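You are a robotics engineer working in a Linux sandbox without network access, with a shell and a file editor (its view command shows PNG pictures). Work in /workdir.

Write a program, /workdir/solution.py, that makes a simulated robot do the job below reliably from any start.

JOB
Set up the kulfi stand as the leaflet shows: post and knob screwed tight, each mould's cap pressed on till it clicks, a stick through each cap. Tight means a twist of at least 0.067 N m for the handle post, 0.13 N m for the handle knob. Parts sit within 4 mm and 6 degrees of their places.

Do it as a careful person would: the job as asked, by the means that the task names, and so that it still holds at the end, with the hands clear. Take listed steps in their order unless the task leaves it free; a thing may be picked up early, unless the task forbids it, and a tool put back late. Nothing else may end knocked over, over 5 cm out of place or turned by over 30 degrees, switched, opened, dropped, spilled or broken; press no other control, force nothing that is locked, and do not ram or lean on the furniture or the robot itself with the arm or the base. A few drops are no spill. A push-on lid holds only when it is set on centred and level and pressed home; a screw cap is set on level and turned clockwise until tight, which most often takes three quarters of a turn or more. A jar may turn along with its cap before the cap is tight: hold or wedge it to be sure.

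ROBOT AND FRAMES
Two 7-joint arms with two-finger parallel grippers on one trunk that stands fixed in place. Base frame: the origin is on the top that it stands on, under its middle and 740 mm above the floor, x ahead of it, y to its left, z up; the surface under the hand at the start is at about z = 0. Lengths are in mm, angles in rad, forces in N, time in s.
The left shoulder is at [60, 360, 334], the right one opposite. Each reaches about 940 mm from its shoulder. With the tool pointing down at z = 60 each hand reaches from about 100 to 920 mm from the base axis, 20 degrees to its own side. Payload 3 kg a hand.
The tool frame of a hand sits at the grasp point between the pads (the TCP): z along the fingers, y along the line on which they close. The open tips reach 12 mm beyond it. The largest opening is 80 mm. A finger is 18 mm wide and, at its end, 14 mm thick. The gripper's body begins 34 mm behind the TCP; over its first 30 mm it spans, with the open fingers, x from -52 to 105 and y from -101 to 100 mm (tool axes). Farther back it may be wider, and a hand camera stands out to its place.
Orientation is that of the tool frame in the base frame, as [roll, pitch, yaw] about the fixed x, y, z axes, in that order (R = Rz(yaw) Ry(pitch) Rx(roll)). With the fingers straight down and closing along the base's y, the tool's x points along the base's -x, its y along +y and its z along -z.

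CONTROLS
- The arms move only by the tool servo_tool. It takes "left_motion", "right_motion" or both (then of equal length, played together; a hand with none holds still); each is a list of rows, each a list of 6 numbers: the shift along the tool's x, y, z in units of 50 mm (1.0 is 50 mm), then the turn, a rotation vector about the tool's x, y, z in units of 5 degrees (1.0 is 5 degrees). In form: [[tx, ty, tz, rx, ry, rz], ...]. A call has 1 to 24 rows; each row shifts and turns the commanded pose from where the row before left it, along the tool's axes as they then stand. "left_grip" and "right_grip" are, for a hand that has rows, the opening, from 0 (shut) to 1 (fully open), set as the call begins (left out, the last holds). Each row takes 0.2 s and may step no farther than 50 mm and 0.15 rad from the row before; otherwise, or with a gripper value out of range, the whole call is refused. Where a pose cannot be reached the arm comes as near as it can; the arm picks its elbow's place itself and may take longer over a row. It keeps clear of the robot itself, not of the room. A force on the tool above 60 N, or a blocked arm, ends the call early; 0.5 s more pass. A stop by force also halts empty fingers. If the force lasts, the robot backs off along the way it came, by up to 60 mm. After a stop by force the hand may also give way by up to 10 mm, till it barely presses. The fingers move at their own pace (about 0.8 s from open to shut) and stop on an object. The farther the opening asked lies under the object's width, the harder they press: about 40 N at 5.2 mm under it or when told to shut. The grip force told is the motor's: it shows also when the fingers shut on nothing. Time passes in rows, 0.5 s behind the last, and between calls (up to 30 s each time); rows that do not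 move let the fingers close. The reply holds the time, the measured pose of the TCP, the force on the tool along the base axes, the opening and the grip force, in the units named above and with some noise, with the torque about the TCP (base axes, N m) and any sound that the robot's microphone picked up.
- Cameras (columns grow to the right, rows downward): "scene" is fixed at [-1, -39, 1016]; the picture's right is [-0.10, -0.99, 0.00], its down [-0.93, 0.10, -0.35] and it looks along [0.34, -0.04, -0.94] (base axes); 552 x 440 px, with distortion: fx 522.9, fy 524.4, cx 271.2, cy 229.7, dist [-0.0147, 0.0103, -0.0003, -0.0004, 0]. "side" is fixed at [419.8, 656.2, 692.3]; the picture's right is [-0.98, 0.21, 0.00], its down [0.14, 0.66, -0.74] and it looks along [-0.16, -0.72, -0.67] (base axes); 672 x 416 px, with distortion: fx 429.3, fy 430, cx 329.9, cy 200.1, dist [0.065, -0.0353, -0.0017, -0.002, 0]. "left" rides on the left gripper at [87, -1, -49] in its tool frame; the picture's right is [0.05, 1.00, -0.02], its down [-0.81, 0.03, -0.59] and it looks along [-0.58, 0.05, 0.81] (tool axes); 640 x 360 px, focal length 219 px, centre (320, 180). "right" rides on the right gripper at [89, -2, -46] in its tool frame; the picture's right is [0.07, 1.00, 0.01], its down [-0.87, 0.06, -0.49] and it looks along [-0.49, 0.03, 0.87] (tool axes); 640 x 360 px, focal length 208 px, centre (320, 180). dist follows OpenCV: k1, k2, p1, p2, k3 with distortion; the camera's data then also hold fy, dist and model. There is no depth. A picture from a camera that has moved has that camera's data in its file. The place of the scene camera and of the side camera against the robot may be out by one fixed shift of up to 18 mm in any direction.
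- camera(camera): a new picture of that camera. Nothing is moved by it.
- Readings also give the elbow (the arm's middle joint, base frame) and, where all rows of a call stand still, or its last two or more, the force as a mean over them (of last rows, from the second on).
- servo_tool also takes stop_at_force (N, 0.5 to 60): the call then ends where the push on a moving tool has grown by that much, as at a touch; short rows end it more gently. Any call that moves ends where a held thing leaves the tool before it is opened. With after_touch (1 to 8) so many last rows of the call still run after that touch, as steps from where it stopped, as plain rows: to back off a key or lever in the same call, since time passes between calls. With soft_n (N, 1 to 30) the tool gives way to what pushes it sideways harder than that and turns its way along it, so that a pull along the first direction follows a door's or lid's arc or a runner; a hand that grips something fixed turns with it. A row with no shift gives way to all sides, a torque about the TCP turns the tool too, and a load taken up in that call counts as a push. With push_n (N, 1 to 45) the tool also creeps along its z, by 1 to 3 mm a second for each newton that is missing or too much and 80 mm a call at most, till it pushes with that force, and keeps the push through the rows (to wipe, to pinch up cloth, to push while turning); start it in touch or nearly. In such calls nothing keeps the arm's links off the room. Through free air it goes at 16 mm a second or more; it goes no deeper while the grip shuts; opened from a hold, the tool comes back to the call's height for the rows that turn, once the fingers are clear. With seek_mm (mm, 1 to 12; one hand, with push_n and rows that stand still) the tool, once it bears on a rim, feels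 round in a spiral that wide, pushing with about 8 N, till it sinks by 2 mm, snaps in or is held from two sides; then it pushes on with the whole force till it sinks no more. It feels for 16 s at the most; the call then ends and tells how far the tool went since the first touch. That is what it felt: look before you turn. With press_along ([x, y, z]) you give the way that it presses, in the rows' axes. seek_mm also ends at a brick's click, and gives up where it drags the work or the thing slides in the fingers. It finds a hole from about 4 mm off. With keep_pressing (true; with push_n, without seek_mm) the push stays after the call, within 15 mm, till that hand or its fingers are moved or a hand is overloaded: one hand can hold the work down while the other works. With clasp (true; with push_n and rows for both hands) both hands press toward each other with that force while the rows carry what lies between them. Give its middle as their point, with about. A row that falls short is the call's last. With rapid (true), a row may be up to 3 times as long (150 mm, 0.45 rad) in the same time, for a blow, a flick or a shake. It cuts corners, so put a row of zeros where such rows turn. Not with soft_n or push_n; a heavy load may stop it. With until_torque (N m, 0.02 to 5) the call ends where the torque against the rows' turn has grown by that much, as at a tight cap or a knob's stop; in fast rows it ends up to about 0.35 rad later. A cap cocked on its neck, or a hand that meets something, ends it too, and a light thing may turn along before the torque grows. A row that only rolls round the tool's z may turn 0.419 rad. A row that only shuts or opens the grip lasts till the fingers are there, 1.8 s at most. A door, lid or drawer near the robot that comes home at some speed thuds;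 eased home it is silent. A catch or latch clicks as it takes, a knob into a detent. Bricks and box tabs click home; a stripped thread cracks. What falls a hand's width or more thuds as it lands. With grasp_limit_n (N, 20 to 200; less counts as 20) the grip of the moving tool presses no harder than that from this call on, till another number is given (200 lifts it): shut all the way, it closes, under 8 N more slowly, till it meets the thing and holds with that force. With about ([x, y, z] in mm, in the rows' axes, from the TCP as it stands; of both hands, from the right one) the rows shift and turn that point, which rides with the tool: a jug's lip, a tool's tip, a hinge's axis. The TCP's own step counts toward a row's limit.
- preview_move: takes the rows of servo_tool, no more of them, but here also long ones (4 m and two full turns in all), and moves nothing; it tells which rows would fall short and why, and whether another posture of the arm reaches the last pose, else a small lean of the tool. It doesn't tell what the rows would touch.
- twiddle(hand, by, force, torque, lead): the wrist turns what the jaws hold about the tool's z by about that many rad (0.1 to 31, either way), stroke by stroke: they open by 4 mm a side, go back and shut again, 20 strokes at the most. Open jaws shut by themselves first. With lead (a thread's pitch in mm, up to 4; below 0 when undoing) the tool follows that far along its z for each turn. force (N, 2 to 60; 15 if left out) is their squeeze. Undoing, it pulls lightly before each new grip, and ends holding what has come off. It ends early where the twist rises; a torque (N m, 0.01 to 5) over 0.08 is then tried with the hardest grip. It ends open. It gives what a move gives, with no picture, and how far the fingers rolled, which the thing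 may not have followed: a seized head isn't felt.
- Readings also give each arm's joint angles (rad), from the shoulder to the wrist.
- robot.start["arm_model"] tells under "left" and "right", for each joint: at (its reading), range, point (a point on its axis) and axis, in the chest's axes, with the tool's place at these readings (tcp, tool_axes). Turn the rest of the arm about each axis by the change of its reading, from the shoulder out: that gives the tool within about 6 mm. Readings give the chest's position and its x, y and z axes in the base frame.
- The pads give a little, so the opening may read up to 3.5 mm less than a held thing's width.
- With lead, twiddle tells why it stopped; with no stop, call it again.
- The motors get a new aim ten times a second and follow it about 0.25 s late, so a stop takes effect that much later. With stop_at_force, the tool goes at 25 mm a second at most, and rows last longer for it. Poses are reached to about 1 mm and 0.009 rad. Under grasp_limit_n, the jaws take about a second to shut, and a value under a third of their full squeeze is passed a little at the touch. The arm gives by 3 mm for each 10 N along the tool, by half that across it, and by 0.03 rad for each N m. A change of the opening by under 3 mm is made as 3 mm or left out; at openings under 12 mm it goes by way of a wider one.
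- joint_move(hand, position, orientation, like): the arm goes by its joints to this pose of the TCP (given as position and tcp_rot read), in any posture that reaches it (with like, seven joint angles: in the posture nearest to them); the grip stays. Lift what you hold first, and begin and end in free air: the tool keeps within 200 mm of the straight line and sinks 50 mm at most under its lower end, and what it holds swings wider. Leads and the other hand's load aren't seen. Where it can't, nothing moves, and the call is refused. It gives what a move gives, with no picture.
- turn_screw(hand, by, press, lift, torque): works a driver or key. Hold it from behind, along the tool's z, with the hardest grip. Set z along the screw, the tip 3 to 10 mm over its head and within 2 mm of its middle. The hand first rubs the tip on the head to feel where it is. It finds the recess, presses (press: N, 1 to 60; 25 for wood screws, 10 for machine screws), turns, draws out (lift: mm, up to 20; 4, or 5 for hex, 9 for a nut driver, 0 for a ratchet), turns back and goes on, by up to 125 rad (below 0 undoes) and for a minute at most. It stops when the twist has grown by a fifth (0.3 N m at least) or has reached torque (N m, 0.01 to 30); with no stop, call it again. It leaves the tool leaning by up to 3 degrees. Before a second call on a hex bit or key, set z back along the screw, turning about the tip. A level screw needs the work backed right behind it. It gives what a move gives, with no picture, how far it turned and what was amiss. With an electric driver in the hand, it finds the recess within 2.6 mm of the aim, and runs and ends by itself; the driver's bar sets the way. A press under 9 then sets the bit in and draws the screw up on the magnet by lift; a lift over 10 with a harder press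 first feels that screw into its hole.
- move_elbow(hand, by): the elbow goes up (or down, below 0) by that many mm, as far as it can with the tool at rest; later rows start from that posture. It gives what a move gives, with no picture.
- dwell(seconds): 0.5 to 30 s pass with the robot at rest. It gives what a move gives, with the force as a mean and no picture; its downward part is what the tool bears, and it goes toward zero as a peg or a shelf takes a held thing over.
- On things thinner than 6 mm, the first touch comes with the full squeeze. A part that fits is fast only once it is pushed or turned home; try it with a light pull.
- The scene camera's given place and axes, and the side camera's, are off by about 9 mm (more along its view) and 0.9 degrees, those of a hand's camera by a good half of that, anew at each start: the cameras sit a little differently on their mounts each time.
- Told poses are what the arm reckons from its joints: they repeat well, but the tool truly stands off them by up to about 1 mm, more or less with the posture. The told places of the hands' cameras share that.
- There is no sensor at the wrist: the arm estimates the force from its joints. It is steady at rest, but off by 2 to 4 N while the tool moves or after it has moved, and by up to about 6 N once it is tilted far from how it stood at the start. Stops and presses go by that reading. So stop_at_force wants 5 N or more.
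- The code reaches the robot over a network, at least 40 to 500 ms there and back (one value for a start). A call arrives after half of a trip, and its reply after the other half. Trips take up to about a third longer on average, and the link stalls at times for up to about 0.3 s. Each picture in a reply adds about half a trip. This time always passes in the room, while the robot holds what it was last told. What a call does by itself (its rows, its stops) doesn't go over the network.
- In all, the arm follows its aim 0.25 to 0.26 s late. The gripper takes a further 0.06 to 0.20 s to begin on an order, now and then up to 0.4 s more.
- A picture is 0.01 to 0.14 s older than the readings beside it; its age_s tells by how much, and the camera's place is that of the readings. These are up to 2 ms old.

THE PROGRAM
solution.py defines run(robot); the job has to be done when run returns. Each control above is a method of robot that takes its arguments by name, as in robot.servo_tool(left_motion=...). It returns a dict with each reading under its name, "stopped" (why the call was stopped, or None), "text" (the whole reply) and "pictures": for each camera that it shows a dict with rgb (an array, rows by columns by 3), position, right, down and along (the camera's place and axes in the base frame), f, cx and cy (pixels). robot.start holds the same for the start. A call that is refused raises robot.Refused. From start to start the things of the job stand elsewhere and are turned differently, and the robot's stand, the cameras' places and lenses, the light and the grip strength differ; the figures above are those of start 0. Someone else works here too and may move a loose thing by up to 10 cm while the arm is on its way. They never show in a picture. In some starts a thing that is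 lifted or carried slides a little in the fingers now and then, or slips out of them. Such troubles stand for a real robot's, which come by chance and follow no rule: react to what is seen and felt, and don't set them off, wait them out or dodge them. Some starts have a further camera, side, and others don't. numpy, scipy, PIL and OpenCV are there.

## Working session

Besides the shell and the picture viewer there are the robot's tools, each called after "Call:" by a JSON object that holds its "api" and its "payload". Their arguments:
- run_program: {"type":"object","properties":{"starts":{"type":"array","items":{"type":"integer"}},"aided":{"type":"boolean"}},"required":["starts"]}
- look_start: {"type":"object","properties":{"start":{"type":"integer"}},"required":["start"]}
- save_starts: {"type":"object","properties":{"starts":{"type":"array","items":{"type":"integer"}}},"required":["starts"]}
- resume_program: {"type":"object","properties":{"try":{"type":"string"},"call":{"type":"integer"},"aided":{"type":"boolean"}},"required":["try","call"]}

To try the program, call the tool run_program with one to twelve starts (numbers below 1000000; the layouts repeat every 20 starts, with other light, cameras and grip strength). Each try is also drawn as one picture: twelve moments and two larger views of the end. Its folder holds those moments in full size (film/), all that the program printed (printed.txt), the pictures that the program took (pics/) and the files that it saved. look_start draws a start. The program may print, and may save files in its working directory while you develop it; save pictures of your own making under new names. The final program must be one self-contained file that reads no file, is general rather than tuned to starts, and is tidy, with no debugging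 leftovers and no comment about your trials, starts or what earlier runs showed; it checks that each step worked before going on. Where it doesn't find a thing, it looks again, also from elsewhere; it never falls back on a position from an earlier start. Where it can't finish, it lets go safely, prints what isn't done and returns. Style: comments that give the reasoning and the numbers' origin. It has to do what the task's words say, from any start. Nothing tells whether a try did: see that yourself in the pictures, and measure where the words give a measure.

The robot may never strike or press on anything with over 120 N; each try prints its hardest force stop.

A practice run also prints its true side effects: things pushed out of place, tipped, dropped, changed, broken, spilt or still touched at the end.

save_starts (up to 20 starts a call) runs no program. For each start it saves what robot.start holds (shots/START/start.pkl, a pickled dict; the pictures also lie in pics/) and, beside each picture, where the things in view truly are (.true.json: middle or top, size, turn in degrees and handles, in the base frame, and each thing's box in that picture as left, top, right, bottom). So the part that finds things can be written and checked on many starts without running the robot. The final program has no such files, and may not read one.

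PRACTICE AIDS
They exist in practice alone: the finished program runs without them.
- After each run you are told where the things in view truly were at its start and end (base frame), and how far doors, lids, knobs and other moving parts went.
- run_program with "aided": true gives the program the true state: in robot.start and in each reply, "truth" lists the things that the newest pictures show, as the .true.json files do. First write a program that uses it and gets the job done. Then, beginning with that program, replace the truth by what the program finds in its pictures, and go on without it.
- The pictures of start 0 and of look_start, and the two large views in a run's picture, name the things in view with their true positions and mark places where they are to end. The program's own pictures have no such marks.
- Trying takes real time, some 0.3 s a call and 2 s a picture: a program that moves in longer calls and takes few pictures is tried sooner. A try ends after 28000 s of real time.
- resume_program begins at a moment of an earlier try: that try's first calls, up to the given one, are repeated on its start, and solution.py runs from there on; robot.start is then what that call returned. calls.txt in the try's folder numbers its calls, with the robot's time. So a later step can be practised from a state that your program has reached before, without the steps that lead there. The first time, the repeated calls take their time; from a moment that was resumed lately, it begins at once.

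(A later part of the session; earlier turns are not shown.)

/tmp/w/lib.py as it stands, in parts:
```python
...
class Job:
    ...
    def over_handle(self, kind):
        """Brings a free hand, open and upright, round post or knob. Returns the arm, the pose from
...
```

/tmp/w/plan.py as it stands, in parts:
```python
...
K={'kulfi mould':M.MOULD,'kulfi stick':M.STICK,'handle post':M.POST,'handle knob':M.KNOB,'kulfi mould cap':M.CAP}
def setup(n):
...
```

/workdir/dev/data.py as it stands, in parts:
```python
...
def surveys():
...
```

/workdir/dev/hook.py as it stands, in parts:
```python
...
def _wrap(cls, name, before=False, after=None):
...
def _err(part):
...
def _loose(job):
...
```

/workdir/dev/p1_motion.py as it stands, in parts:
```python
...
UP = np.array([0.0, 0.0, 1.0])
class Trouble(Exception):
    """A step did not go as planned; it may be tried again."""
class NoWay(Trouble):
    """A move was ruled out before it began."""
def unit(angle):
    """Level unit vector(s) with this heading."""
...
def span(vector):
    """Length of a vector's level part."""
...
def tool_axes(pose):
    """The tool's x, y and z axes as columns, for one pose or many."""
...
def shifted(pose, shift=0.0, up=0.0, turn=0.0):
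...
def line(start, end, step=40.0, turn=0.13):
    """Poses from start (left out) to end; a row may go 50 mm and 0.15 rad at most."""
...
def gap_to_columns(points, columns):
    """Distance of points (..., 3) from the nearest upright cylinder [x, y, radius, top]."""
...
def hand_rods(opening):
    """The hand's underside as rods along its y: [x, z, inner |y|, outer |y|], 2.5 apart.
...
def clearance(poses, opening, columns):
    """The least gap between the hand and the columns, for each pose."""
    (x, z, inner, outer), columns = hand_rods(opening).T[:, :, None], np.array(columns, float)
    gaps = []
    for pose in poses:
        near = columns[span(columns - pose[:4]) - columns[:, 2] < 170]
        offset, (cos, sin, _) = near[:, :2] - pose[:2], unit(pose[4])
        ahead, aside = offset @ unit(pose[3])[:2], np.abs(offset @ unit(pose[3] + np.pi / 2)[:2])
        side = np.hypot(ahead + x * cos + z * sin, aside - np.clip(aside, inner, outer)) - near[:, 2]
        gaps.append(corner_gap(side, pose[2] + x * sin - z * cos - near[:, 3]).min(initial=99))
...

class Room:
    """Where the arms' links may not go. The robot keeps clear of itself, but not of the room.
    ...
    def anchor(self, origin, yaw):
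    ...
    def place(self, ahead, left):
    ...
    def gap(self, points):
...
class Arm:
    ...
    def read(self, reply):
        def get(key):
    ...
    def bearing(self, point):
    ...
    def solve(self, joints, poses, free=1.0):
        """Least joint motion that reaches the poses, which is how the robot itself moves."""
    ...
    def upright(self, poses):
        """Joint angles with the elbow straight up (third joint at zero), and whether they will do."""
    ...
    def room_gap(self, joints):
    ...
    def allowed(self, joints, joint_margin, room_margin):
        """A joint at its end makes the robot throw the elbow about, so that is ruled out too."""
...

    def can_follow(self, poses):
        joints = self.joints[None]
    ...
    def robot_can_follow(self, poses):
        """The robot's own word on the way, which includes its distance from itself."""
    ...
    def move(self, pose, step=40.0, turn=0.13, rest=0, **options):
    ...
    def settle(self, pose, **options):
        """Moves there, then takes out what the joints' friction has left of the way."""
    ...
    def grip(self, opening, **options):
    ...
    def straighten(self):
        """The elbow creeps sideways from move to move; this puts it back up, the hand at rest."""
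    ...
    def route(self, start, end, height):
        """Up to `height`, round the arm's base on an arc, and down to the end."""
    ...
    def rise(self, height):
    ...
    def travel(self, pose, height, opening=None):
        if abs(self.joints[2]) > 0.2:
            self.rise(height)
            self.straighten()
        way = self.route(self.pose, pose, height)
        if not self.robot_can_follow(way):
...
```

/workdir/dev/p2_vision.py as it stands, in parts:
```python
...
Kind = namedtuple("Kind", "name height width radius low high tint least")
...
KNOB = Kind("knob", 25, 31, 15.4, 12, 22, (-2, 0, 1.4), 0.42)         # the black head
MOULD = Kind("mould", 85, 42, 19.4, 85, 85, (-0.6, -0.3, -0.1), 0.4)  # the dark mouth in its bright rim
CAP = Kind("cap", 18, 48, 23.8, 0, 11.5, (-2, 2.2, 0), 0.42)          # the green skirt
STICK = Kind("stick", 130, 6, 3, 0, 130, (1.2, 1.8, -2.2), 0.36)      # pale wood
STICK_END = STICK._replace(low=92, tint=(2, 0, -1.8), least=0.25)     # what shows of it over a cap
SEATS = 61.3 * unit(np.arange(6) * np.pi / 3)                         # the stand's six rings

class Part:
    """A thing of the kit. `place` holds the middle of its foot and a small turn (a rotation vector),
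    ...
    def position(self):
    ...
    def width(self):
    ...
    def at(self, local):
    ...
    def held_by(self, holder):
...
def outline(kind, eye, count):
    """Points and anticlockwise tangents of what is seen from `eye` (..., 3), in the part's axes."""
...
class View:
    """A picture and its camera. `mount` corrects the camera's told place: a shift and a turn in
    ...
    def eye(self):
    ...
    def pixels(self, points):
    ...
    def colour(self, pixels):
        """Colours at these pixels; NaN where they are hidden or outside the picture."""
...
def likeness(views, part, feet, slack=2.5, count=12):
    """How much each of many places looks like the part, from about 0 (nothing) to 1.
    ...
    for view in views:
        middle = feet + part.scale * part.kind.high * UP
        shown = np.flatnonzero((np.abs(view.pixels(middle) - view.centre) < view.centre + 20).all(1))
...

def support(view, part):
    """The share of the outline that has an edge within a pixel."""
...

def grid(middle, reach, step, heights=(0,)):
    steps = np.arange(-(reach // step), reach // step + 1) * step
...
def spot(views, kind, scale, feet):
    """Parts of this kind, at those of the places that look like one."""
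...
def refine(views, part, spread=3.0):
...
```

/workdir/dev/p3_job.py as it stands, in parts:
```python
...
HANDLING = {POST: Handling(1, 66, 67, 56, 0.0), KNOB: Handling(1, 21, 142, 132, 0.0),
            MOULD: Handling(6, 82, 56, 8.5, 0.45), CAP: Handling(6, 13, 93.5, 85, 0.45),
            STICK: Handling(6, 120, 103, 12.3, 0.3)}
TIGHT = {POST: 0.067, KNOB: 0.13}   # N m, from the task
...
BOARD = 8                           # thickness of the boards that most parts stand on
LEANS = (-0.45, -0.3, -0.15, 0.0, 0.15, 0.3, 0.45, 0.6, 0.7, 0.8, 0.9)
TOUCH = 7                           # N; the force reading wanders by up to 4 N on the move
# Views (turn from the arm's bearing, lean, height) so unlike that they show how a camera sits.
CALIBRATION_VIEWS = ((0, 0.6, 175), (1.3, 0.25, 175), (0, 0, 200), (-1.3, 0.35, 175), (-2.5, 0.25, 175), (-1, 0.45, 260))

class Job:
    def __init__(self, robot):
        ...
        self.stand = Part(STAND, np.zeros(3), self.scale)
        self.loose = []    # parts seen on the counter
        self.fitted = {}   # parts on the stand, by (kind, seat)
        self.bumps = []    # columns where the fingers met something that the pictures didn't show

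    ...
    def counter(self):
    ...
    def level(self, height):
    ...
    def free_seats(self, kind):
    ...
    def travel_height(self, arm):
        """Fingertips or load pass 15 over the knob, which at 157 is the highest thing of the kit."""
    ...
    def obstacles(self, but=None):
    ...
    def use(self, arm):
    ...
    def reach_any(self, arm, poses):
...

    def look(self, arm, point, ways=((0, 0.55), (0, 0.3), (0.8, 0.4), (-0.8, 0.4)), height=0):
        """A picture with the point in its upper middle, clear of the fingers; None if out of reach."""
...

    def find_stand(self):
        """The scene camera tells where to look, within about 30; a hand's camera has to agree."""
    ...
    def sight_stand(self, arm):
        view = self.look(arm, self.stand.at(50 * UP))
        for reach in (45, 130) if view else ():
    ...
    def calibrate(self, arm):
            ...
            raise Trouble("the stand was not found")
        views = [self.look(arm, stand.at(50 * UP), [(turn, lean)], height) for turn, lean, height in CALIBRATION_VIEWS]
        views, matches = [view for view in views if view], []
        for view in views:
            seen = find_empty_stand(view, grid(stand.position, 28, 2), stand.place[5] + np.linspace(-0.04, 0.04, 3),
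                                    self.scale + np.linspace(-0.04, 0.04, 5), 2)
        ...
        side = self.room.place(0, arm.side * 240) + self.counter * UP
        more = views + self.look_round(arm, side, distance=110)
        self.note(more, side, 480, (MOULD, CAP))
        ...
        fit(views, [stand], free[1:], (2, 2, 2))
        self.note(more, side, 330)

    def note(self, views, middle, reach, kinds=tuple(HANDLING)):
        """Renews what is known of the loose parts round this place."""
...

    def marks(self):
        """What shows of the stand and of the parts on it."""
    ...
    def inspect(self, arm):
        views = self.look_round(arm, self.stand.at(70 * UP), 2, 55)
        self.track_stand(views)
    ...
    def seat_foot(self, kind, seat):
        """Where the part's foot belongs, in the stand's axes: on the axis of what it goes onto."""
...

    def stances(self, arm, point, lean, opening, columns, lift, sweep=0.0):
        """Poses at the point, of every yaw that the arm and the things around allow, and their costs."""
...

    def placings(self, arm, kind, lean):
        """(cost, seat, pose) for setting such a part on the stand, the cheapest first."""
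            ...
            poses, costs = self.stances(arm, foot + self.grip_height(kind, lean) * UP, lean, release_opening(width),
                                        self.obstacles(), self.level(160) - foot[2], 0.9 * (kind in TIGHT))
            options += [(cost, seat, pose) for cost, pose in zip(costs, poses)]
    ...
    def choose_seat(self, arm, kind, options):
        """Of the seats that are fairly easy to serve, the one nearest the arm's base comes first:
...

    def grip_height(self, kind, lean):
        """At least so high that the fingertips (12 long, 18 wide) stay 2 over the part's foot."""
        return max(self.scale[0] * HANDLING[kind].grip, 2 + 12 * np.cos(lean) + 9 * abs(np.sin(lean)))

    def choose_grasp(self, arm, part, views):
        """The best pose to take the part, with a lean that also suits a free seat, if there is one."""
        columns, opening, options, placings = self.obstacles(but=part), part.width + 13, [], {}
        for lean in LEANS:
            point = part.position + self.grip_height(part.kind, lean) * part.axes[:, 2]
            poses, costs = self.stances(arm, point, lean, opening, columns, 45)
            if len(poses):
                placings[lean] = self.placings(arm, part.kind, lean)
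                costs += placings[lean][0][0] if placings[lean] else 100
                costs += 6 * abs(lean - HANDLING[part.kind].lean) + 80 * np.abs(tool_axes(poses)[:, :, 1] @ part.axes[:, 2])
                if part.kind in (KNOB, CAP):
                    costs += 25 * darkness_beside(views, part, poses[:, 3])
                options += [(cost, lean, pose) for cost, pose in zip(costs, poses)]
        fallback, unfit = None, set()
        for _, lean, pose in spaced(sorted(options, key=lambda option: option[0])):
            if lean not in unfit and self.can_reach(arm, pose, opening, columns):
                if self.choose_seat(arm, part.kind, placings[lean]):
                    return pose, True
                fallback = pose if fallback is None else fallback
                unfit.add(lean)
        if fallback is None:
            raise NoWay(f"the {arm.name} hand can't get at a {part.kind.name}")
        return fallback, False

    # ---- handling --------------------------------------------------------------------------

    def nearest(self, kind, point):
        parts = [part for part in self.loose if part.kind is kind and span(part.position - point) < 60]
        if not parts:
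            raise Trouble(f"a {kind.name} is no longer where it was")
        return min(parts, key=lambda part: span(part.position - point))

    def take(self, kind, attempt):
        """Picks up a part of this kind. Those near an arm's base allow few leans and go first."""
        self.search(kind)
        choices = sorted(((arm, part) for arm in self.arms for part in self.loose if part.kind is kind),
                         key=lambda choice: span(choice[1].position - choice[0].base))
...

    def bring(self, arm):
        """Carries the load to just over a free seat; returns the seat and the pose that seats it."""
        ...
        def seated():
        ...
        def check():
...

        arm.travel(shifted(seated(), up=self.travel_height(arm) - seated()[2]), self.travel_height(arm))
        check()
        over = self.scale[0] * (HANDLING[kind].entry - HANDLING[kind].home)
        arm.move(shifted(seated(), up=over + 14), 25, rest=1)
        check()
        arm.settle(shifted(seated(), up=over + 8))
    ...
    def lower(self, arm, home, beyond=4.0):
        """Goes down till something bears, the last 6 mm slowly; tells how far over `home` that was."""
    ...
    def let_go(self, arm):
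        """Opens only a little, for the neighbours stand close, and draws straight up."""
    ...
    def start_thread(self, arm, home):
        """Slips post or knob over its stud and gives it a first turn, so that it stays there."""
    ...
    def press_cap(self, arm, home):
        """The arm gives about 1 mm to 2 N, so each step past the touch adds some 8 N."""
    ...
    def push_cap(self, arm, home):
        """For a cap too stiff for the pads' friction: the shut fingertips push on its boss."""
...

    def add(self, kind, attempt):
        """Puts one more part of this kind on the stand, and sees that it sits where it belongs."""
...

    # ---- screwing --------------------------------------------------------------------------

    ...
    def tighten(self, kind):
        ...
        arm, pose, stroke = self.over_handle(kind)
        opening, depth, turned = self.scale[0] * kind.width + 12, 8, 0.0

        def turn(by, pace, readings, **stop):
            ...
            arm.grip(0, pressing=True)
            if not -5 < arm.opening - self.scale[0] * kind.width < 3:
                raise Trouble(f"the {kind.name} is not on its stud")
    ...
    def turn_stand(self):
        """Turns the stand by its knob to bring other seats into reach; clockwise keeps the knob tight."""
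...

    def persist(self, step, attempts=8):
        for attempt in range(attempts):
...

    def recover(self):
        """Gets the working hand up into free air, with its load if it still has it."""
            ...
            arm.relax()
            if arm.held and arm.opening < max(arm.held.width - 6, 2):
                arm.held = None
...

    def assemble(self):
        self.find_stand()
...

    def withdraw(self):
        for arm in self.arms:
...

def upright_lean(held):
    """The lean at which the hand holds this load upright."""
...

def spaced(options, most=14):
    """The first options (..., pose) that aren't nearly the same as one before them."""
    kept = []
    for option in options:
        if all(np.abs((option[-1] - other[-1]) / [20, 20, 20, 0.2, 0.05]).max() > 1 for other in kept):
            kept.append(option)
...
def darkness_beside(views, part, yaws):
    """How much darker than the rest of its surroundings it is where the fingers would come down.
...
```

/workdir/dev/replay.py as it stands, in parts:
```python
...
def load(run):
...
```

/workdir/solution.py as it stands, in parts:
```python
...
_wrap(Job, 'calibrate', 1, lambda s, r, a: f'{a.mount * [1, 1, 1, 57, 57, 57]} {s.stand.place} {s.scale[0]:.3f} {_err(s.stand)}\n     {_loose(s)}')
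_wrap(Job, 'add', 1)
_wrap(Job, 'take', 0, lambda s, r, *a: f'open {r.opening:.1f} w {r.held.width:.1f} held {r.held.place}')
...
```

View /workdir/v/a.png

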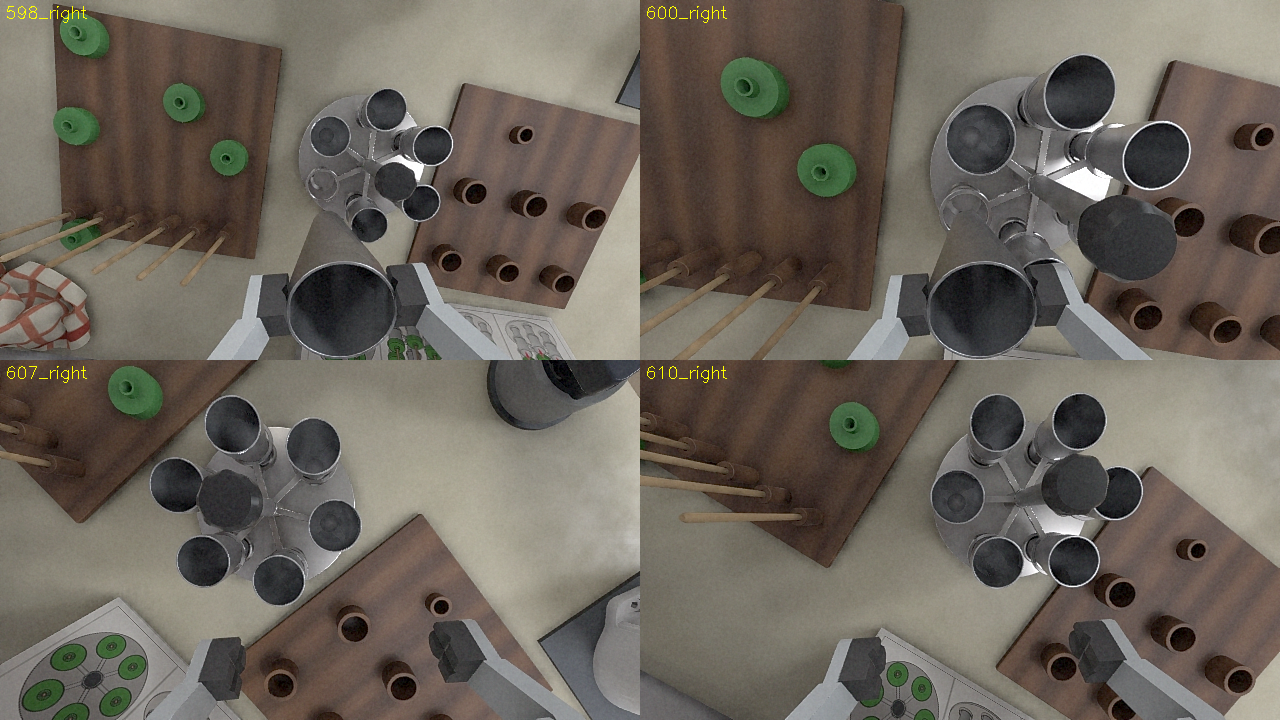

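```bash
cd /workdir/dev; python3 - <<'EOF'
s=open('p1_motion.py').read()
s=s.replace('''        if abs(self.joints[2]) > 0.2:
            self.rise(height)
            self.straighten()
        way''','''        """The fingers open or shut only once the hand is above everything."""
        if abs(self.joints[2]) > 0.2 or opening is not None and abs(opening - self.opening) > 2:
            self.rise(height)
            self.straighten()
        way''')
open('p1_motion.py','w').write(s)

s=open('p2_vision.py').read()
s=s.replace('''SEATS = 61.3''','''SOCKETS = [Kind("socket", 22, 2 * radius + 10, radius, 22, 22, (-1, -0.5, 0), 0.6)
           for radius in (14.5, 8.5, 3.7)]                            # dark holes of the boards' empty holders
SEATS = 61.3''')
s=s.replace("middle = feet + part.scale * part.kind.high * UP","middle = feet + part.scale * (part.kind.low + part.kind.high) / 2 * UP")
a=s.index('def support('); b=s.index('def grid(')
s=s[:a]+'''def in_sight(views, part):
    """In how many of the pictures the part's outline would show; a half-hidden one counts half."""
    points = part.at(outline(part.kind, UP, 24)[0])
    return sum(np.isfinite(view.colour(view.pixels(points))).mean() for view in views)


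'''+s[b:]
open('p2_vision.py','w').write(s)

s=open('p3_job.py').read()
def swap(start,end,new):
    global s
    a=s.index(start); b=s.index(end,a); s=s[:a]+new+s[b:]
s=s.replace('''LEANS = (-0.45, -0.3, -0.15, 0.0, 0.15, 0.3, 0.45, 0.6, 0.7, 0.8, 0.9)''','''LEANS = (-0.45, -0.3, -0.15, 0.0, 0.1, 0.2, 0.3, 0.45, 0.6, 0.7, 0.8, 0.9, 1.0)
EYE, SIGHT = np.array([88, 0, -47]), 0.45  # a hand's camera, and the angle from the tool's z of its picture's upper middle''')
s=s.replace('''# Views (turn from the arm's bearing, lean, height) so unlike that they show how a camera sits.
CALIBRATION_VIEWS = ((0, 0.6, 175), (1.3, 0.25, 175), (0, 0, 200), (-1.3, 0.35, 175), (-2.5, 0.25, 175), (-1, 0.45, 260))''',
'''# Views (turn from the arm's bearing, lean, distance) so unlike that they show how a camera sits.
CALIBRATION_VIEWS = ((0, 0.6, 210), (1.3, 0.25, 210), (0, 0, 220), (-1.3, 0.35, 210), (-2.5, 0.25, 210), (-1, 0.45, 290))''')
s=s.replace('''        self.bumps = []    # columns''','''        self.tight = set()
        self.failures = [] # (arm, place) of attempts to take a part that have failed
        self.searched = {} # how many parts of a kind were missing after the last full search
        self.bumps = []    # columns''')
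swap('    def look(self','    def find_stand','''    def look(self, arm, point, eye, earlier=(), turns=(-1.6, -0.8, 0, 0.8, 1.6), leans=(0, 0.3, 0.55)):
        """A picture with the point in its upper middle, clear of the fingers, from as near the
        wanted `eye` as the arm can go and not from where `earlier` ones were taken; or None."""
        eyes = grid(eye, 240, 30)
        poses = np.concatenate([np.c_[eyes, arm.bearing(eyes) + arm.side * turn, np.full(len(eyes), lean)]
                                for turn in turns for lean in leans])
        axes = tool_axes(poses)
        poses[:, :3] -= axes @ EYE
        poses[:, 2] = np.maximum(poses[:, 2], self.travel_height(arm))
        eyes = poses[:, :3] + axes @ EYE
        x, y, z = np.einsum("ni,nij->jn", point - eyes, axes)
        down, aside = np.arctan2(-x, z) - SIGHT, y / np.hypot(x, z)
        costs = span(eyes - eye) + 500 * down ** 2 + 100 * aside ** 2
        costs += 15 * np.abs(poses[:, 3] - arm.bearing(poses)) + 10 * np.abs(poses[:, 3] - arm.pose[3])
        for view in earlier:
            costs += 3 * np.maximum(80 - span(eyes - view.eye), 0)
        order = np.argsort(costs)
        poses = poses[order[(np.abs(down[order]) < 0.35) & (np.abs(aside[order]) < 0.7)]]
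        try:
            self.reach_any(arm, poses[arm.upright(poses)[1]])
        except NoWay:
            return None
        return self.view(arm)

    def look_round(self, arm, point, eyes=((-80, 75), (-80, -75), (45, 0))):
        """The eyes lie ahead and left of the point. Sticks stand in a row from left to right,
        and would hide each other from an eye in line with it."""
        views = []
        for ahead, left in eyes:
            view = self.look(arm, point, point * [1, 1, 0] + self.room.axes @ [ahead, left, 290], views)
            views += [view] if view else []
        return views

''')
s=s.replace('''        for pose in poses:
            try:
                return arm.travel(pose''','''        for pose, in spaced([(pose,) for pose in poses], 45):
            try:
                return arm.travel(pose''')
s=s.replace("view = self.look(arm, self.stand.at(50 * UP))","view = self.look(arm, self.stand.at(50 * UP), self.stand.at(280 * UP))")
s=s.replace('''        views = [self.look(arm, stand.at(50 * UP), [(turn, lean)], height) for turn, lean, height in CALIBRATION_VIEWS]
        views, matches = [view for view in views if view], []
        for view in views:
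''','''        hub, views, matches = stand.at(50 * UP), [], []
        for turn, lean, distance in CALIBRATION_VIEWS:
            back = -tool_axes(np.array([0, 0, 0, arm.bearing(hub) + arm.side * turn, lean - SIGHT]))[:, 2]
            view = self.look(arm, hub, hub + distance * back, turns=[turn], leans=[lean])
            if not view:
                continue
            views.append(view)
''')
s=s.replace("more = views + self.look_round(arm, side, distance=110)","more = views + self.look_round(arm, side, ((-90, 95), (-90, -95), (80, 0)))")
s=s.replace("        self.note(more, side, 330)\n","        self.loose = []\n")
swap('    def note(self','    def marks','''    def wanted(self, kind):
        """How many parts of this kind should still be on the counter."""
        return len(self.free_seats(kind)) - sum(arm.held.kind is kind for arm in self.arms if arm.held)

    def ground(self, middle, reach, step):
        """Places where a part may stand. The leaflet shows printed parts, and the robot has round
        things of its own, so these are left out."""
        feet = grid([*middle[:2], self.counter], reach, step, (0, BOARD))
        taken = [self.stand.columns()[0]] + [[*arm.base[:2], 85, 400] for arm in self.arms]
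        return feet[(self.room.gap(feet) > 0) & (gap_to_columns(feet, taken) > 0)]

    def note(self, views, middle, reach, kinds=tuple(HANDLING)):
        """Renews what is known of the loose parts round this place."""
        for kind in kinds:
            parts = spot(views, kind, self.scale, self.ground(middle, reach, 2.5)) if self.wanted(kind) else []
            for old in (part for part in self.loose if part.kind is kind):
                same = [new for new in parts if span(new.position - old.position) < 12]
                if same and same[0].likeness > 0.85 * old.likeness:
                    continue
                # A poorer sighting doesn't replace a better one, and only a good look shows that it is gone.
                if in_sight(views, old) < 1.9 or still_there(views, old):
                    parts = [part for part in parts if part not in same] + [old]
            parts.sort(key=lambda part: -part.likeness)
            self.loose = [part for part in self.loose if part.kind is not kind] + parts[:self.wanted(kind)]

    def survey(self, arm, middle):
        self.use(arm)
        views = self.look_round(arm, middle)
        if len(views) < 2:
            raise NoWay(f"the {arm.name} hand can't look there")
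        self.note(views, middle, 230)
        return views

    def search(self, kind):
        """Looks over the counter, patch by patch, till all parts of this kind are plainly seen."""
        def missing():
            return self.wanted(kind) - sum(part.kind is kind and part.likeness > kind.least + 0.1 for part in self.loose)
        side = -1 if kind in (CAP, STICK) else 1
        for left in side * np.array([250, 420, 60, -250]):
            for ahead in (-40, -190, 110) if kind in TIGHT else (110, -40, -190):
                if missing() <= min(self.searched.get(kind, 0), max(self.wanted(kind) - 1, 0)):
                    return
                middle = self.room.place(ahead, left) + UP * kind.height / 2
                try:
                    self.survey(self.left if left > 0 else self.right, middle)
                except NoWay:
                    continue
        self.searched[kind] = missing()

''')
s=s.replace("views = self.look_round(arm, self.stand.at(70 * UP), 2, 55)","views = self.look_round(arm, self.stand.at(70 * UP), ((-10, 55), (-10, -55)))")
swap('    def stances(','    def placings','''    def stances(self, arm, point, lean, opening, columns, lift, sweep=0.0, step=7.5):
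        """Poses at the point, of every yaw that the arm and the things around allow, and their costs."""
        turns = np.radians(np.arange(-210, 211, step))
        poses = np.array([[*point, arm.bearing(point) + turn, lean] for turn in turns])
        joints, good = arm.upright(poses)
        for moved in (shifted(poses, up=lift), shifted(poses, turn=-sweep)):
            if good.any() and (moved != poses).any():
                good[good] = arm.upright(moved[good])[1]
        poses, turns, joints = poses[good], turns[good], joints[good]
        gaps = clearance(poses, opening, columns)
        # Room for the hand counts most, up to 9 mm of it; then an easy wrist.
        costs = 0.5 * np.maximum(9 - gaps, 0) ** 2 + 0.5 * np.abs(turns - sweep / 2) + 3 * joints[:, 4] ** 2
        return poses[gaps > 0], costs[gaps > 0]

    def can_reach(self, arm, pose, opening, columns):
        hover = arm.hover(pose, 30)
        way = np.r_[arm.route(arm.pose, hover, self.travel_height(arm)), line(hover, pose, 12)]
        return clearance(way, opening, columns).min() > 0 and arm.can_follow(way) and arm.robot_can_follow(way)

''')
swap('    def grip_height','    # ---- handling','''    def grip_height(self, kind, lean):
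        """At least so high that the fingertips stay 2 over the part's foot, and the rest of the hand 11."""
        x, z = hand_rods(0).T[:2]
        return max(self.scale[0] * HANDLING[kind].grip, np.max(z * np.cos(lean) - x * np.sin(lean) + np.where(z > -30, 2, 11)))

    def grasps(self, arm, part, columns, views=()):
        """(cost, placings, pose) for taking the part, the cheapest first; the placings keep its lean."""
        options = []
        for lean in LEANS:
            point = part.position + self.grip_height(part.kind, lean) * part.axes[:, 2]
            # Low parts lie between tall ones, so their yaws are tried finely; tall ones stand in sockets.
            low = part.kind in (KNOB, CAP)
            poses, costs = self.stances(arm, point, lean, part.width + 12, columns, 0 if low else 28, step=2.5 if low else 7.5)
            if len(poses):
                placings = self.placings(arm, part.kind, lean)
                costs += placings[0][0] if placings else 100
                costs += 6 * abs(lean - HANDLING[part.kind].lean) + 80 * np.abs(tool_axes(poses)[:, :, 1] @ part.axes[:, 2])
                if low and views:
                    costs += 25 * darkness_beside(views, part, poses[:, 3])
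                options += [(cost, placings, pose) for cost, pose in zip(costs, poses)]
        return sorted(options, key=lambda option: option[0])

    def choose_part(self, kind):
        """The arm and the part for it. Parts near an arm's base allow few leans, so they go first,
        while there are seats to choose from."""
        choices = []
        for arm, part in sorted(((arm, part) for arm in self.arms for part in self.loose if part.kind is kind),
                                key=lambda choice: span(choice[1].position - choice[0].base) + 150 * choice[0].parked):
            options = self.grasps(arm, part, self.obstacles(but=part))
            failed = sum(other is arm and span(place - part.position) < 8 for other, place in self.failures)
            if options:
                choices.append((options[0][0] + 20 * failed, arm, part))
                if choices[-1][0] < 25:
                    break
        if not choices:
            raise Trouble(f"no {kind.name} was found that a hand can get at")
        return min(choices, key=lambda choice: choice[0])[1:]

    def choose_grasp(self, arm, part, views):
        """The best pose to take the part, and whether its lean also suits a free seat."""
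        columns = self.obstacles(but=part)
        for kind in SOCKETS if part.kind in (KNOB, CAP) else ():
            sockets = spot(views, kind, self.scale, grid([*part.position[:2], self.level(BOARD)], 140, 2.5))
            columns += [socket.columns()[0] for socket in sockets if span(socket.position - part.position) > part.width / 2 + 3]
        fallback, unfit = None, set()
        for _, placings, pose in spaced(self.grasps(arm, part, columns, views)):
            if pose[4] not in unfit and self.can_reach(arm, pose, part.width + 12, columns):
                if self.choose_seat(arm, part.kind, placings):
                    return pose, True
                fallback = pose if fallback is None else fallback
                unfit.add(pose[4])
        if fallback is None:
            raise NoWay(f"the {arm.name} hand can't get at a {part.kind.name}")
        return fallback, False

''')
swap('    def take(','    def bring','''    def take(self, kind):
        """Picks up a part of this kind, once the tall things that stand round it are known."""
        self.search(STICK if kind in (CAP, STICK) else MOULD)
        self.search(kind)
        arm, part = self.choose_part(kind)
        self.failures.append((arm, part.position))
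        views = self.survey(arm, part.at(UP * kind.height / 2))
        part = self.nearest(kind, part.position)
        pose, has_seat = self.choose_grasp(arm, part, views)
        if not has_seat:
            self.turn_stand()
            raise Trouble("no free seat was within reach")

        # A last look from just above it: someone may have moved it while the hand was on its way.
        expected, hover = part.position, arm.hover(pose, part.at(UP * kind.height)[2] - pose[2] + 22)
        arm.travel(hover, self.travel_height(arm), part.width + 12)
        view = arm.view()
        if not still_there([view], part):
            raise Trouble(f"a {kind.name} is no longer where it was")
        refine(views + [view], part)
        pose, hover = shifted([pose, hover], part.position - expected)
        arm.settle(hover)
        if arm.move(pose, 6, rest=1, stop_at_force=TOUCH) and arm.pose[2] > pose[2] + 2:
            self.bumps += [[*(arm.position + side * arm.axes[:, 1] * (arm.opening / 2 + 7))[:2], 7, arm.pose[2] - 8]
                           for side in (-1, 1)]
            raise Trouble(f"the hand met something beside a {kind.name}")
        arm.grip(0)
        if not holds(arm, part.width):
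            raise Trouble(f"the grip missed a {kind.name}")
        self.loose.remove(part)
        arm.held, arm.source, self.bumps = part.held_by(arm), arm.pose, []
        # The flat pads centre the part between them and square it to their faces.
        arm.held.place[1] = 0
        arm.held.rest_axes = tool_axes(np.array([0, 0, 0, 0, upright_lean(arm.held)])).T
        arm.move(hover if kind in (KNOB, CAP) else shifted(pose, up=28), 12)
        return arm

''')
s=s.replace('''        arm.travel(shifted(seated(), up=self.travel_height(arm) - seated()[2]), self.travel_height(arm))
        check()
        over = self.scale[0] * (HANDLING[kind].entry - HANDLING[kind].home)
        arm.move(shifted(seated(), up=over + 14), 25, rest=1)
''','''        high = shifted(seated(), up=self.level(163) - self.level(HANDLING[kind].home))
        arm.travel(high, self.travel_height(arm))
        check()
        over = self.scale[0] * (HANDLING[kind].entry - HANDLING[kind].home)
        arm.move(shifted(seated(), up=over + 14), 25, rest=1)
''').replace("self.level(160) - foot[2]","self.level(165) - foot[2]")
swap('    def add(','    # ---- screwing','''    def add(self, kind):
        """Puts one more part of this kind on the stand, and sees that it sits where it belongs."""
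        arm = next((arm for arm in self.arms if arm.held), None) or self.take(kind)
        seat, home = self.bring(arm)
        if kind in TIGHT:
            self.start_thread(arm, home)
        elif kind is CAP:
            self.press_cap(arm, home)
            if "snap" not in arm.heard:
                self.push_cap(arm, home)
            if "snap" not in arm.heard:
                print("A cap did not click.")
        else:
            if self.lower(arm, home, 8) > 6:
                raise Trouble(f"a {kind.name} did not go in")
            self.let_go(arm)
        foot = self.seat_foot(kind, seat)
        part = self.fitted[kind, seat] = Part(STICK_END if kind is STICK else kind, foot, self.scale, self.stand)
        views = self.inspect(arm)
        if kind not in TIGHT:
            refine(views, part, 2)
            if part.likeness < part.kind.least or np.linalg.norm(part.place[:3] - foot) > 4:
                print(f"a {kind.name} does not sit in its place", part.likeness, part.place[:3] - foot)
        return part, foot

''')
swap('    def persist(','    def recover','')
swap('    def assemble(','    def withdraw','''    def persist(self, step, *arguments, attempts=8):
        for left in reversed(range(attempts)):
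            try:
                return step(*arguments)
            except (Trouble, self.robot.Refused) as trouble:
                self.recover()
                if not left:
                    raise
                print(f"Trying again: {trouble}")

    def assemble(self):
        self.find_stand()
        for arm in (self.right, self.left):
            self.persist(self.calibrate, arm, attempts=3)
        for kind in HANDLING:
            while self.free_seats(kind):
                self.persist(self.add, kind)
            if kind in TIGHT:
                self.persist(self.tighten, kind, attempts=3)

''')
s=s.replace('''def upright_lean(held):''','''def holds(arm, width):
    """The pads give, so the opening reads up to 3.5 under a thing's width."""
    return max(width - 5, 1.5) < arm.opening < width + 3


def still_there(views, part):
    return likeness(views, part, grid(part.position, 2, 1)).max() > 0.7 * part.kind.least


def upright_lean(held):''')
s=s.replace("if not -5 < arm.opening - self.scale[0] * kind.width < 3:","if not holds(arm, self.scale[0] * kind.width):")
s=s.replace("if arm.held and arm.opening < max(arm.held.width - 6, 2):","if arm.held and not holds(arm, arm.held.width):")
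s=s.replace('''def spaced(options, most=14):
    """The first options (..., pose) that aren't nearly the same as one before them."""''','''def spaced(options, apart=20, most=14):
    """The first options (..., pose) that aren't nearly the same as one before them."""''').replace("[20, 20, 20, 0.2, 0.05]","[apart, apart, apart, 0.2, 0.05]")
s=s.replace("opening, depth, turned = self.scale[0] * kind.width + 12, 8, 0.0","opening, depth, turned = self.scale[0] * kind.width + 12, 6, 0.0")
open('p3_job.py','w').write(s)

s=open('p1_motion.py').read()
s=s.replace('''    def can_follow(self''','''    def hover(self, pose, lift):
        """A pose over this one; near the arm's base it also has to draw back the way the wrist leans."""
        poses = shifted(np.tile(pose, (4, 1)), np.arange(4)[:, None] * 0.4 * lift * unit(pose[3]), up=lift)
        return poses[self.upright(poses)[1].argmax()]

    def can_follow(self''',1)
open('p1_motion.py','w').write(s)
s=open('hooks.txt').read()
s=s.replace("_wrap(Job, 'add', 1)","_wrap(Job, 'add', 1, lambda s, r, k: f'{r[0].likeness:.2f} off {r[0].place[:3] - r[1]} {_err(r[0])}')\n_wrap(Job, 'survey', 0, lambda s, r, *a: f'{len(r)} ' + _loose(s))\n_wrap(Job, 'choose_part', 0, _res)")
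open('hooks.txt','w').write(s)
EOF
./build; cd /tmp/w; cat > caps.py <<'EOF'
# rough cap places from the start pictures, for planner tests
import sys; sys.path.insert(0,'/workdir/dev')
import pickle,glob,json,numpy as np,lib as M,data,cv2
L=pickle.load(open('/workdir/dev/layouts.pkl','rb')); S=data.surveys(); out={}
for n in range(20):
    T=L[n]; st=[t for t in T if t['kind']=='stand'][0]; caps=[np.array(t['centre'][:2]) for t in T if t['kind']=='cap']
    room=M.Room(); room.anchor(np.array([*st['centre'][:2],0]),np.radians(st['yaw']+90))
    for m in (n,n+20,n+40):
      for c in ('scene','right','side'):
        try: p=pickle.load(open(f'/workdir/shots/{m}/start.pkl','rb'))['pictures'][c]; th=json.load(open(f'/workdir/shots/{m}/pics/000_{c}.true.json'))['things']
        except Exception: continue
        V=M.View(p,np.zeros(6)); key=[k for k in th[0] if 'box' in k][0] if th else None
        off=[np.reshape(t[key],(2,2)).mean(0)-0.5-V.pixels(np.array(t['centre'])) for t in th if t['name'] in ('kulfi mould cap',)] if c!='right' else []
        off=np.mean(off,0) if off else np.zeros(2)
        im=p['rgb'].astype(float)+10; mask=((im[...,1]>1.3*im[...,0])&(im[...,1]>1.25*im[...,2])).astype(np.uint8)
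        mask=cv2.morphologyEx(mask,cv2.MORPH_CLOSE,np.ones((5,5),np.uint8))
        k,_,stats,cen=cv2.connectedComponentsWithStats(mask)
        for i in range(1,k):
            r=V.told_axes@np.r_[(cen[i]-off-V.centre)/V.focal,1]; d=(st['centre'][2]-18-V.eye[2])/r[2]; X=V.eye+d*r; loc=(X-room.origin)@room.axes
            if stats[i,4]*(d/V.focal)**2>900 and loc[1]<-110 and loc[0]<280 and all(np.hypot(*(X[:2]-q))>40 for q in caps): caps.append(X[:2])
    out[n]=caps[:6]; print(n,len(caps),*[((np.r_[q,0]-room.origin)@room.axes)[:2].round().astype(int) for q in caps])
pickle.dump(out,open('/workdir/dev/caps.pkl','wb'))
EOF
python3 caps.py | sed 's/  */ /g; s/\[ /[/g'
```

```text
1330 /tmp/w/lib.py
0 6 [-149 -236] [45 -390] [57 -264] [46 -182] [-18 -361] [-121 -449]
1 6 [-38 -153] [75 -389] [35 -169] [-3 -327] [-111 -159] [-135 -409]
2 6 [-25 -182] [198 -402] [120 -424] [27 -406] [-46 -348] [-118 -294]
3 5 [-30 -206] [103 -376] [65 -166] [-45 -447] [-28 -294]Traceback (most recent call last):
  File "/tmp/w/caps.py", line 12, in <module>
    V=M.View(p,np.zeros(6)); key=[k for k in th[0] if 'box' in k][0] if th else None
                                 ~~~~~~~~~~~~~~~~~~~~~~~~~~~~~~~~^^^
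IndexError: list index out of range
```

```bash
cd /tmp/w; python3 -c "
import json; print(json.load(open('/workdir/shots/0/pics/000_scene.true.json'))['things'][0])"; sed -i "s/key=\[k for k in th\[0\] if 'box' in k\]\[0\] if th else None/key=next((k for t in th for k in t if 'box' in k),None)/; s/if t\['name'\] in ('kulfi mould cap',)\]/if t['name'] in ('kulfi mould cap',) and key in t]/" caps.py; python3 caps.py | sed 's/  */ /g; s/\[ /[/g' | tail -16
```

```text
{'name': 'kulfi stand', 'centre': [300.0, -29.0, 31.0], 'size': [166.0, 166.0, 63.0], 'yaw': -86.0, 'tilt': 0, 'foot_top_z': [0.0, 63.0], 'box': [206, 223, 288, 306]}
4 6 [-234 -200] [87 -364] [51 -269] [12 -414] [19 -141] [-174 -307]
5 6 [-76 -239] [42 -272] [13 -373] [12 -143] [-36 -455] [-154 -413]
6 7 [-199 -224] [182 -362] [24 -278] [-35 -469] [-54 -191] [-62 -280] [-65 -232]
7 6 [-25 -244] [191 -364] [34 -178] [35 -376] [-78 -368] [-162 -459]
8 6 [-84 -238] [-24 -451] [37 -267] [38 -175] [-63 -311] [176 -389]
9 6 [-165 -185] [58 -165] [117 -348] [66 -255] [-54 -257] [-54 -341]
10 6 [-152 -232] [168 -368] [47 -338] [-5 -437] [-103 -318] [-76 -168]
11 6 [-25 -193] [61 -189] [60 -279] [57 -383] [-26 -357] [-237 -355]
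12 6 [-51 -240] [62 -371] [5 -459] [33 -266] [-104 -167] [-190 -379]
13 6 [-93 -160] [34 -169] [77 -387] [34 -264] [-60 -291] [-172 -265]
14 6 [-142 -186] [72 -421] [28 -285] [-18 -157] [-135 -349] [-130 -278]
15 6 [-192 -225] [89 -364] [36 -264] [36 -175] [-5 -332] [-220 -337]
16 7 [-42 -187] [38 -173] [35 -269] [20 -372] [-43 -262] [-124 -358] [31 -218]
17 6 [-97 -182] [58 -359] [34 -267] [35 -173] [-37 -460] [-45 -310]
18 6 [-51 -249] [44 -184] [105 -373] [-74 -174] [9 -400] [-44 -312]
19 6 [-160 -282] [84 -193] [85 -279] [-13 -281] [-50 -170] [-50 -359]
```

```bash
cd /tmp/w; cat > plan3.py <<'EOF'
from plan import *
import pickle
CAPS=pickle.load(open('/workdir/dev/caps.pkl','rb')); L=pickle.load(open('/workdir/dev/layouts.pkl','rb'))
class V:
    def __init__(s,arm): s.eye=arm.position+arm.axes@M.EYE
M.Job.view=lambda s,arm: V(arm); M.spot=lambda *a: []; M.Job.note=lambda *a: None; M.Job.track_stand=lambda *a: 0; M.darkness_beside=lambda *a: 0
for n in map(int,sys.argv[1:]):
    j=setup(n); s=j.scale[0]; t=time.time(); out=[]
    j.loose=[M.Part(K[u['name']],np.r_[u['centre'][:2],j.counter+(8 if u['kind'] in ('stick','mould','post') else 0)],j.scale) for u in L[n] if u['kind'] not in ('stand','cap')]+[M.Part(M.CAP,np.r_[c,j.counter+8],j.scale) for c in CAPS[n]]
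    for kind in M.HANDLING:
        tries=0
        while j.free_seats(kind) and any(p.kind is kind for p in j.loose):
            try:
                arm,p=j.choose_part(kind); j.failures.append((arm,p.position)); views=j.survey(arm,p.at(M.UP*kind.height/2)); pose,ok=j.choose_grasp(arm,p,views)
                if not ok: j.stand.place[5]-=1.6; raise M.Trouble('turn')
                g=M.clearance([pose],p.width+12,j.obstacles(p))[0]
                arm.travel(arm.hover(pose,30),j.travel_height(arm)); arm.move(pose); j.loose.remove(p); arm.held=p.held_by(arm); arm.move(arm.hover(pose,28)); arm.rise(j.travel_height(arm))
                seat,home=j.bring(arm); g2=M.clearance([home],p.width+6,j.obstacles())[0]; arm.held=None
                j.fitted[kind,seat]=M.Part(kind,j.seat_foot(kind,seat),j.scale,j.stand); nv=len(j.inspect(arm)); tries=0
                if kind in M.TIGHT or min(g,g2)<6 or len(views)<3 or nv<2: out.append(f'{kind.name} {arm.name[0]} {pose[4]} g{g:.0f}/{g2:.0f} v{len(views)}{nv}')
                if kind in M.TIGHT: a,pose,st=j.over_handle(kind); a.move(M.shifted(pose,up=50)); out.append(f'T{a.name[0]}{st:.1f}')
            except M.Trouble as e:
                out.append(f'!{e}'); tries+=1
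                for a in j.arms: a.held=None
                if tries>2: break
    print(n,round(time.time()-t),'; '.join(out),flush=True)
EOF
export OMP_NUM_THREADS=1 OPENBLAS_NUM_THREADS=1; (python3 plan3.py 0 2 4 6 8 10 12 14 16 18 > a.txt 2>&1 & python3 plan3.py 1 3 5 7 9 11 13 15 17 19 > b.txt 2>&1; wait); sort -n a.txt b.txt | cut -c1-420
```

```text
0 35 post l 0.3 g23/47 v32; Tl4.7; knob l 0.8 g11/10 v32; Tl4.7; mould l 0.45 g42/3 v32; cap r 0.3 g17/2 v32
1 37 post l 0.3 g9/56 v32; Tl4.7; knob l 0.3 g40/11 v32; Tl4.7; cap r 0.45 g9/5 v32
2 38 post l 0.7 g10/54 v32; Tl4.7; knob l 0.7 g11/11 v32; Tl4.7; mould l 0.6 g99/5 v32; cap r 0.45 g12/5 v32; cap r 0.45 g8/4 v32; cap r 0.1 g0/0 v32
3 40 post l 0.0 g31/58 v32; Tl4.7; knob l 1.0 g9/14 v32; Tl4.7; mould r 0.7 g57/6 v32; cap r 0.3 g9/6 v32; cap r 0.9 g24/6 v32; !turn; !turn; !turn
4 45 post l 0.8 g9/54 v32; Tl4.7; knob l 0.9 g10/11 v32; Tl4.7; mould l 0.6 g14/6 v32; mould l 0.6 g31/6 v32; cap r -0.15 g17/3 v32; cap r -0.3 g10/3 v32
5 44 post l 0.3 g21/54 v32; Tl4.7; knob l 0.45 g10/11 v32; Tl4.7; mould l 0.6 g43/5 v32; cap r 0.3 g22/2 v32; cap r 0.45 g11/4 v32
6 44 post l 1.0 g12/37 v32; Tr4.7; knob l 1.0 g10/14 v32; Tr4.7; mould l 0.45 g21/3 v32; mould l 0.9 g29/2 v32; cap r -0.3 g38/5 v32; cap l 0.3 g5/3 v32
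7 46 post l 0.1 g17/52 v32; Tl4.7; knob l 0.45 g12/10 v32; Tl4.7; mould l 0.6 g35/5 v32; cap r 0.3 g15/5 v32; cap r 0.3 g10/3 v32; cap r 0.3 g3/2 v32
8 40 post l 0.2 g17/53 v32; Tl4.7; !the right hand can't get at a knob; !the right hand can't get at a knob; !the right hand can't get at a knob; !turn; cap r 0.3 g4/6 v32
9 39 post l 0.7 g3/50 v32; Tl4.7; knob r 0.3 g7/10 v32; Tr4.7; mould l 0.45 g32/4 v32; mould l 0.45 g32/4 v32; cap r 1.0 g5/8 v32; cap r 0.2 g10/4 v32
10 38 post l 0.45 g38/54 v32; Tl4.7; knob l 0.7 g19/11 v32; Tl4.7; mould l 0.6 g14/4 v32; mould l 0.6 g39/6 v32; cap r 0.45 g12/5 v32; cap r 0.3 g10/3 v32
11 51 post l 0.7 g10/51 v32; Tl4.7; knob r 0.0 g11/10 v32; Tr4.7; mould l 0.6 g14/5 v32; mould r 0.7 g32/5 v32; !the right hand can't get at a cap; !the right hand can't get at a cap; cap r 0.3 g21/5 v32; cap r 0.3 g11/5 v32; cap r 0.6 g9/5 v32; cap r 0.45 g9/3 v32; !the right hand can't get at a cap; !the left hand can't get at a cap; !the right hand can't get at a cap; !turn; !turn; !turn
12 45 post l 0.1 g32/57 v32; Tl4.7; knob l 0.3 g11/11 v32; Tl4.7; !the left arm has no safe way there; !the left arm has no safe way there; cap r 0.45 g9/5 v32; !turn; !turn; !turn; !turn; !turn; !turn
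13 36 post l 0.7 g28/55 v32; Tl4.7; knob r 0.45 g8/11 v32; Tr4.7; mould l 0.45 g19/6 v32; mould l 0.7 g20/6 v32; cap r 0.1 g8/3 v32; cap r 0.45 g11/4 v32; cap r 0.3 g11/3 v32; stick r 0.3 g9/6 v32
14 38 post l 0.45 g17/49 v32; Tl4.7; !the left hand can't get at a knob; !the left hand can't get at a knob; !the right hand can't get at a knob; cap r 0.2 g11/6 v32; cap r 0.3 g18/6 v32; cap r 0.45 g11/6 v32
15 39 post l 0.2 g12/51 v32; Tl4.7; !the right hand can't get at a knob; !the right hand can't get at a knob; !the right hand can't get at a knob; mould l 0.3 g26/5 v32; cap r 0.3 g10/6 v32; cap r 0.3 g10/6 v32; cap l 0.8 g8/6 v32
16 40 post l 0.7 g25/54 v32; Tl4.7; knob l 0.7 g8/11 v32; Tl4.7; mould l 0.7 g99/3 v32; cap r 0.45 g13/5 v32; cap r 0.45 g11/5 v32; cap r 0.3 g11/4 v32
17 37 post l 0.6 g9/54 v32; Tl4.7; knob l 0.7 g10/11 v32; Tl4.7; mould l 0.6 g33/5 v32; cap r 0.45 g31/6 v32; cap r 0.2 g14/5 v32; cap r 0.3 g9/3 v32
18 45 post l 0.6 g15/48 v32; Tl4.7; knob l 0.6 g9/10 v32; Tl4.7; mould l 0.6 g99/4 v32; mould r 0.7 g25/4 v32; cap r 0.45 g23/3 v32
19 45 post l 0.45 g24/48 v32; Tl4.7; knob l 0.7 g24/10 v32; Tl4.7; mould l 0.45 g10/3 v32; mould l 0.45 g48/3 v32; cap r 0.3 g10/3 v32
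```

```bash
cd /tmp/w; cat > t.py <<'EOF'
from plan import *
j=setup(3); a=j.right; j.room.origin=None
print('min r by lean (cols) and z (rows)',(-0.45,-0.2,0,0.2,0.45,0.6,0.8,1.0))
for z in (20,50,90,130,190,240,290,330):
    out=[]
    for lean in (-0.45,-0.2,0,0.2,0.45,0.6,0.8,1.0):
        r=np.arange(80,600,5.); P=np.array([[60+x,-360,z,0,lean] for x in r]); ok=a.upright(P)[1]; out.append(int(r[ok].min()))
    print(z,out)
def why(arm,pose,cols,op):
    hover=arm.hover(pose,30); way=np.r_[arm.route(arm.pose,hover,j.travel_height(arm)),M.line(hover,pose,12)]
    c=M.clearance(way,op,cols); q=arm.joints[None]; msg='ok'
    for k,p in enumerate(way):
        q,re=arm.solve(q,p[None])
        if not (re&arm.allowed(q,0.015,0))[0]: msg=f'fails at {k}/{len(way)} {p} q{q[0]} re{re} gap{arm.room_gap(q)}'; break
    print('  ',pose,'clear',c.min().round(1),way[c.argmin()],msg)
for n,h in ((8,1),(14,0),(15,1)):
    j=setup(n); arm=j.arms[h]; j.loose=[p for p in j.loose if p.kind is not M.POST]; p=[p for p in j.loose if p.kind is M.KNOB][0]
    j.use(arm); M.Job.view=lambda s,a: None; j.look(arm,p.position,p.position+290*M.UP); print(n,arm.pose)
    for c,_,pose in M.spaced(j.grasps(arm,p,j.obstacles(p)))[:4]: why(arm,pose,j.obstacles(p),43)
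EOF
python3 t.py
```

```text
min r by lean (cols) and z (rows) (-0.45, -0.2, 0, 0.2, 0.45, 0.6, 0.8, 1.0)
20 [470, 325, 295, 260, 205, 170, 120, 80]
50 [435, 340, 310, 270, 215, 180, 135, 85]
90 [385, 355, 320, 280, 225, 190, 145, 100]
130 [395, 360, 325, 280, 225, 190, 145, 105]
190 [405, 360, 315, 265, 210, 175, 140, 105]
240 [395, 345, 295, 240, 185, 155, 120, 90]
290 [380, 315, 255, 200, 135, 110, 80, 80]
330 [355, 275, 205, 130, 80, 80, 80, 80]
8 [ 31.2  156.38 197.3    1.63   0.55]
   [ 34.   106.    14.59   1.93   0.6 ] clear -1.4 [ 31.2  156.38 197.3    1.63   0.55] ok
   [ 34.   106.    14.59   1.23   0.6 ] clear -1.4 [ 31.2  156.38 197.3    1.63   0.55] ok
   [ 34.   106.    14.59   0.67   0.45] clear -1.4 [ 31.2  156.38 197.3    1.63   0.55] ok
   [ 34.   106.    14.59   1.63   0.7 ] clear -1.4 [ 31.2  156.38 197.3    1.63   0.55] ok
14 [ 56.38 135.98 199.78  -0.95   0.55]
   [ 27.   177.    16.26  -1.27   0.6 ] clear -14.7 [ 34.3   32.9  192.39  -1.08   0.57] fails at 1/17 [ 50.77  99.38 198.31  -0.98   0.55] q[ 1.13 -0.37  0.33  2.79  0.36  1.25  0.22] re[ True] gap[-2.42]
   [ 27.   177.    16.26  -2.62   0.6 ] clear -29.6 [  9.63  -2.26 191.42  -1.74   0.57] fails at 3/38 [ 44.31  94.94 196.93  -1.22   0.56] q[ 1.17 -0.32  0.37  2.75  0.27  1.26  0.11] re[ True] gap[-13.77]
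   [ 27.   177.    16.26  -3.06   0.8 ] clear -25.4 [ 19.18   1.43 189.    -2.23   0.7 ] fails at 2/40 [ 52.38  98.87 198.48  -1.1    0.57] q[ 1.14 -0.34  0.34  2.76  0.3   1.27  0.16] re[ True] gap[-5.07]
   [ 27.   177.    21.18  -3.06   0.9 ] clear -26.2 [ 20.98  -0.07 189.6   -2.16   0.75] fails at 2/39 [ 52.57  98.71 198.55  -1.1    0.57] q[ 1.14 -0.33  0.34  2.76  0.3   1.27  0.16] re[ True] gap[-4.96]
15 [-35.83 122.49 194.78   1.77   0.55]
   [-26.    73.    22.97   1.59   1.  ] clear 7.6 [-26.    73.    52.97   1.59   1.  ] ok
   [-26.    73.    22.97   1.37   1.  ] clear 0.7 [-26.    73.    52.97   1.37   1.  ] ok
```

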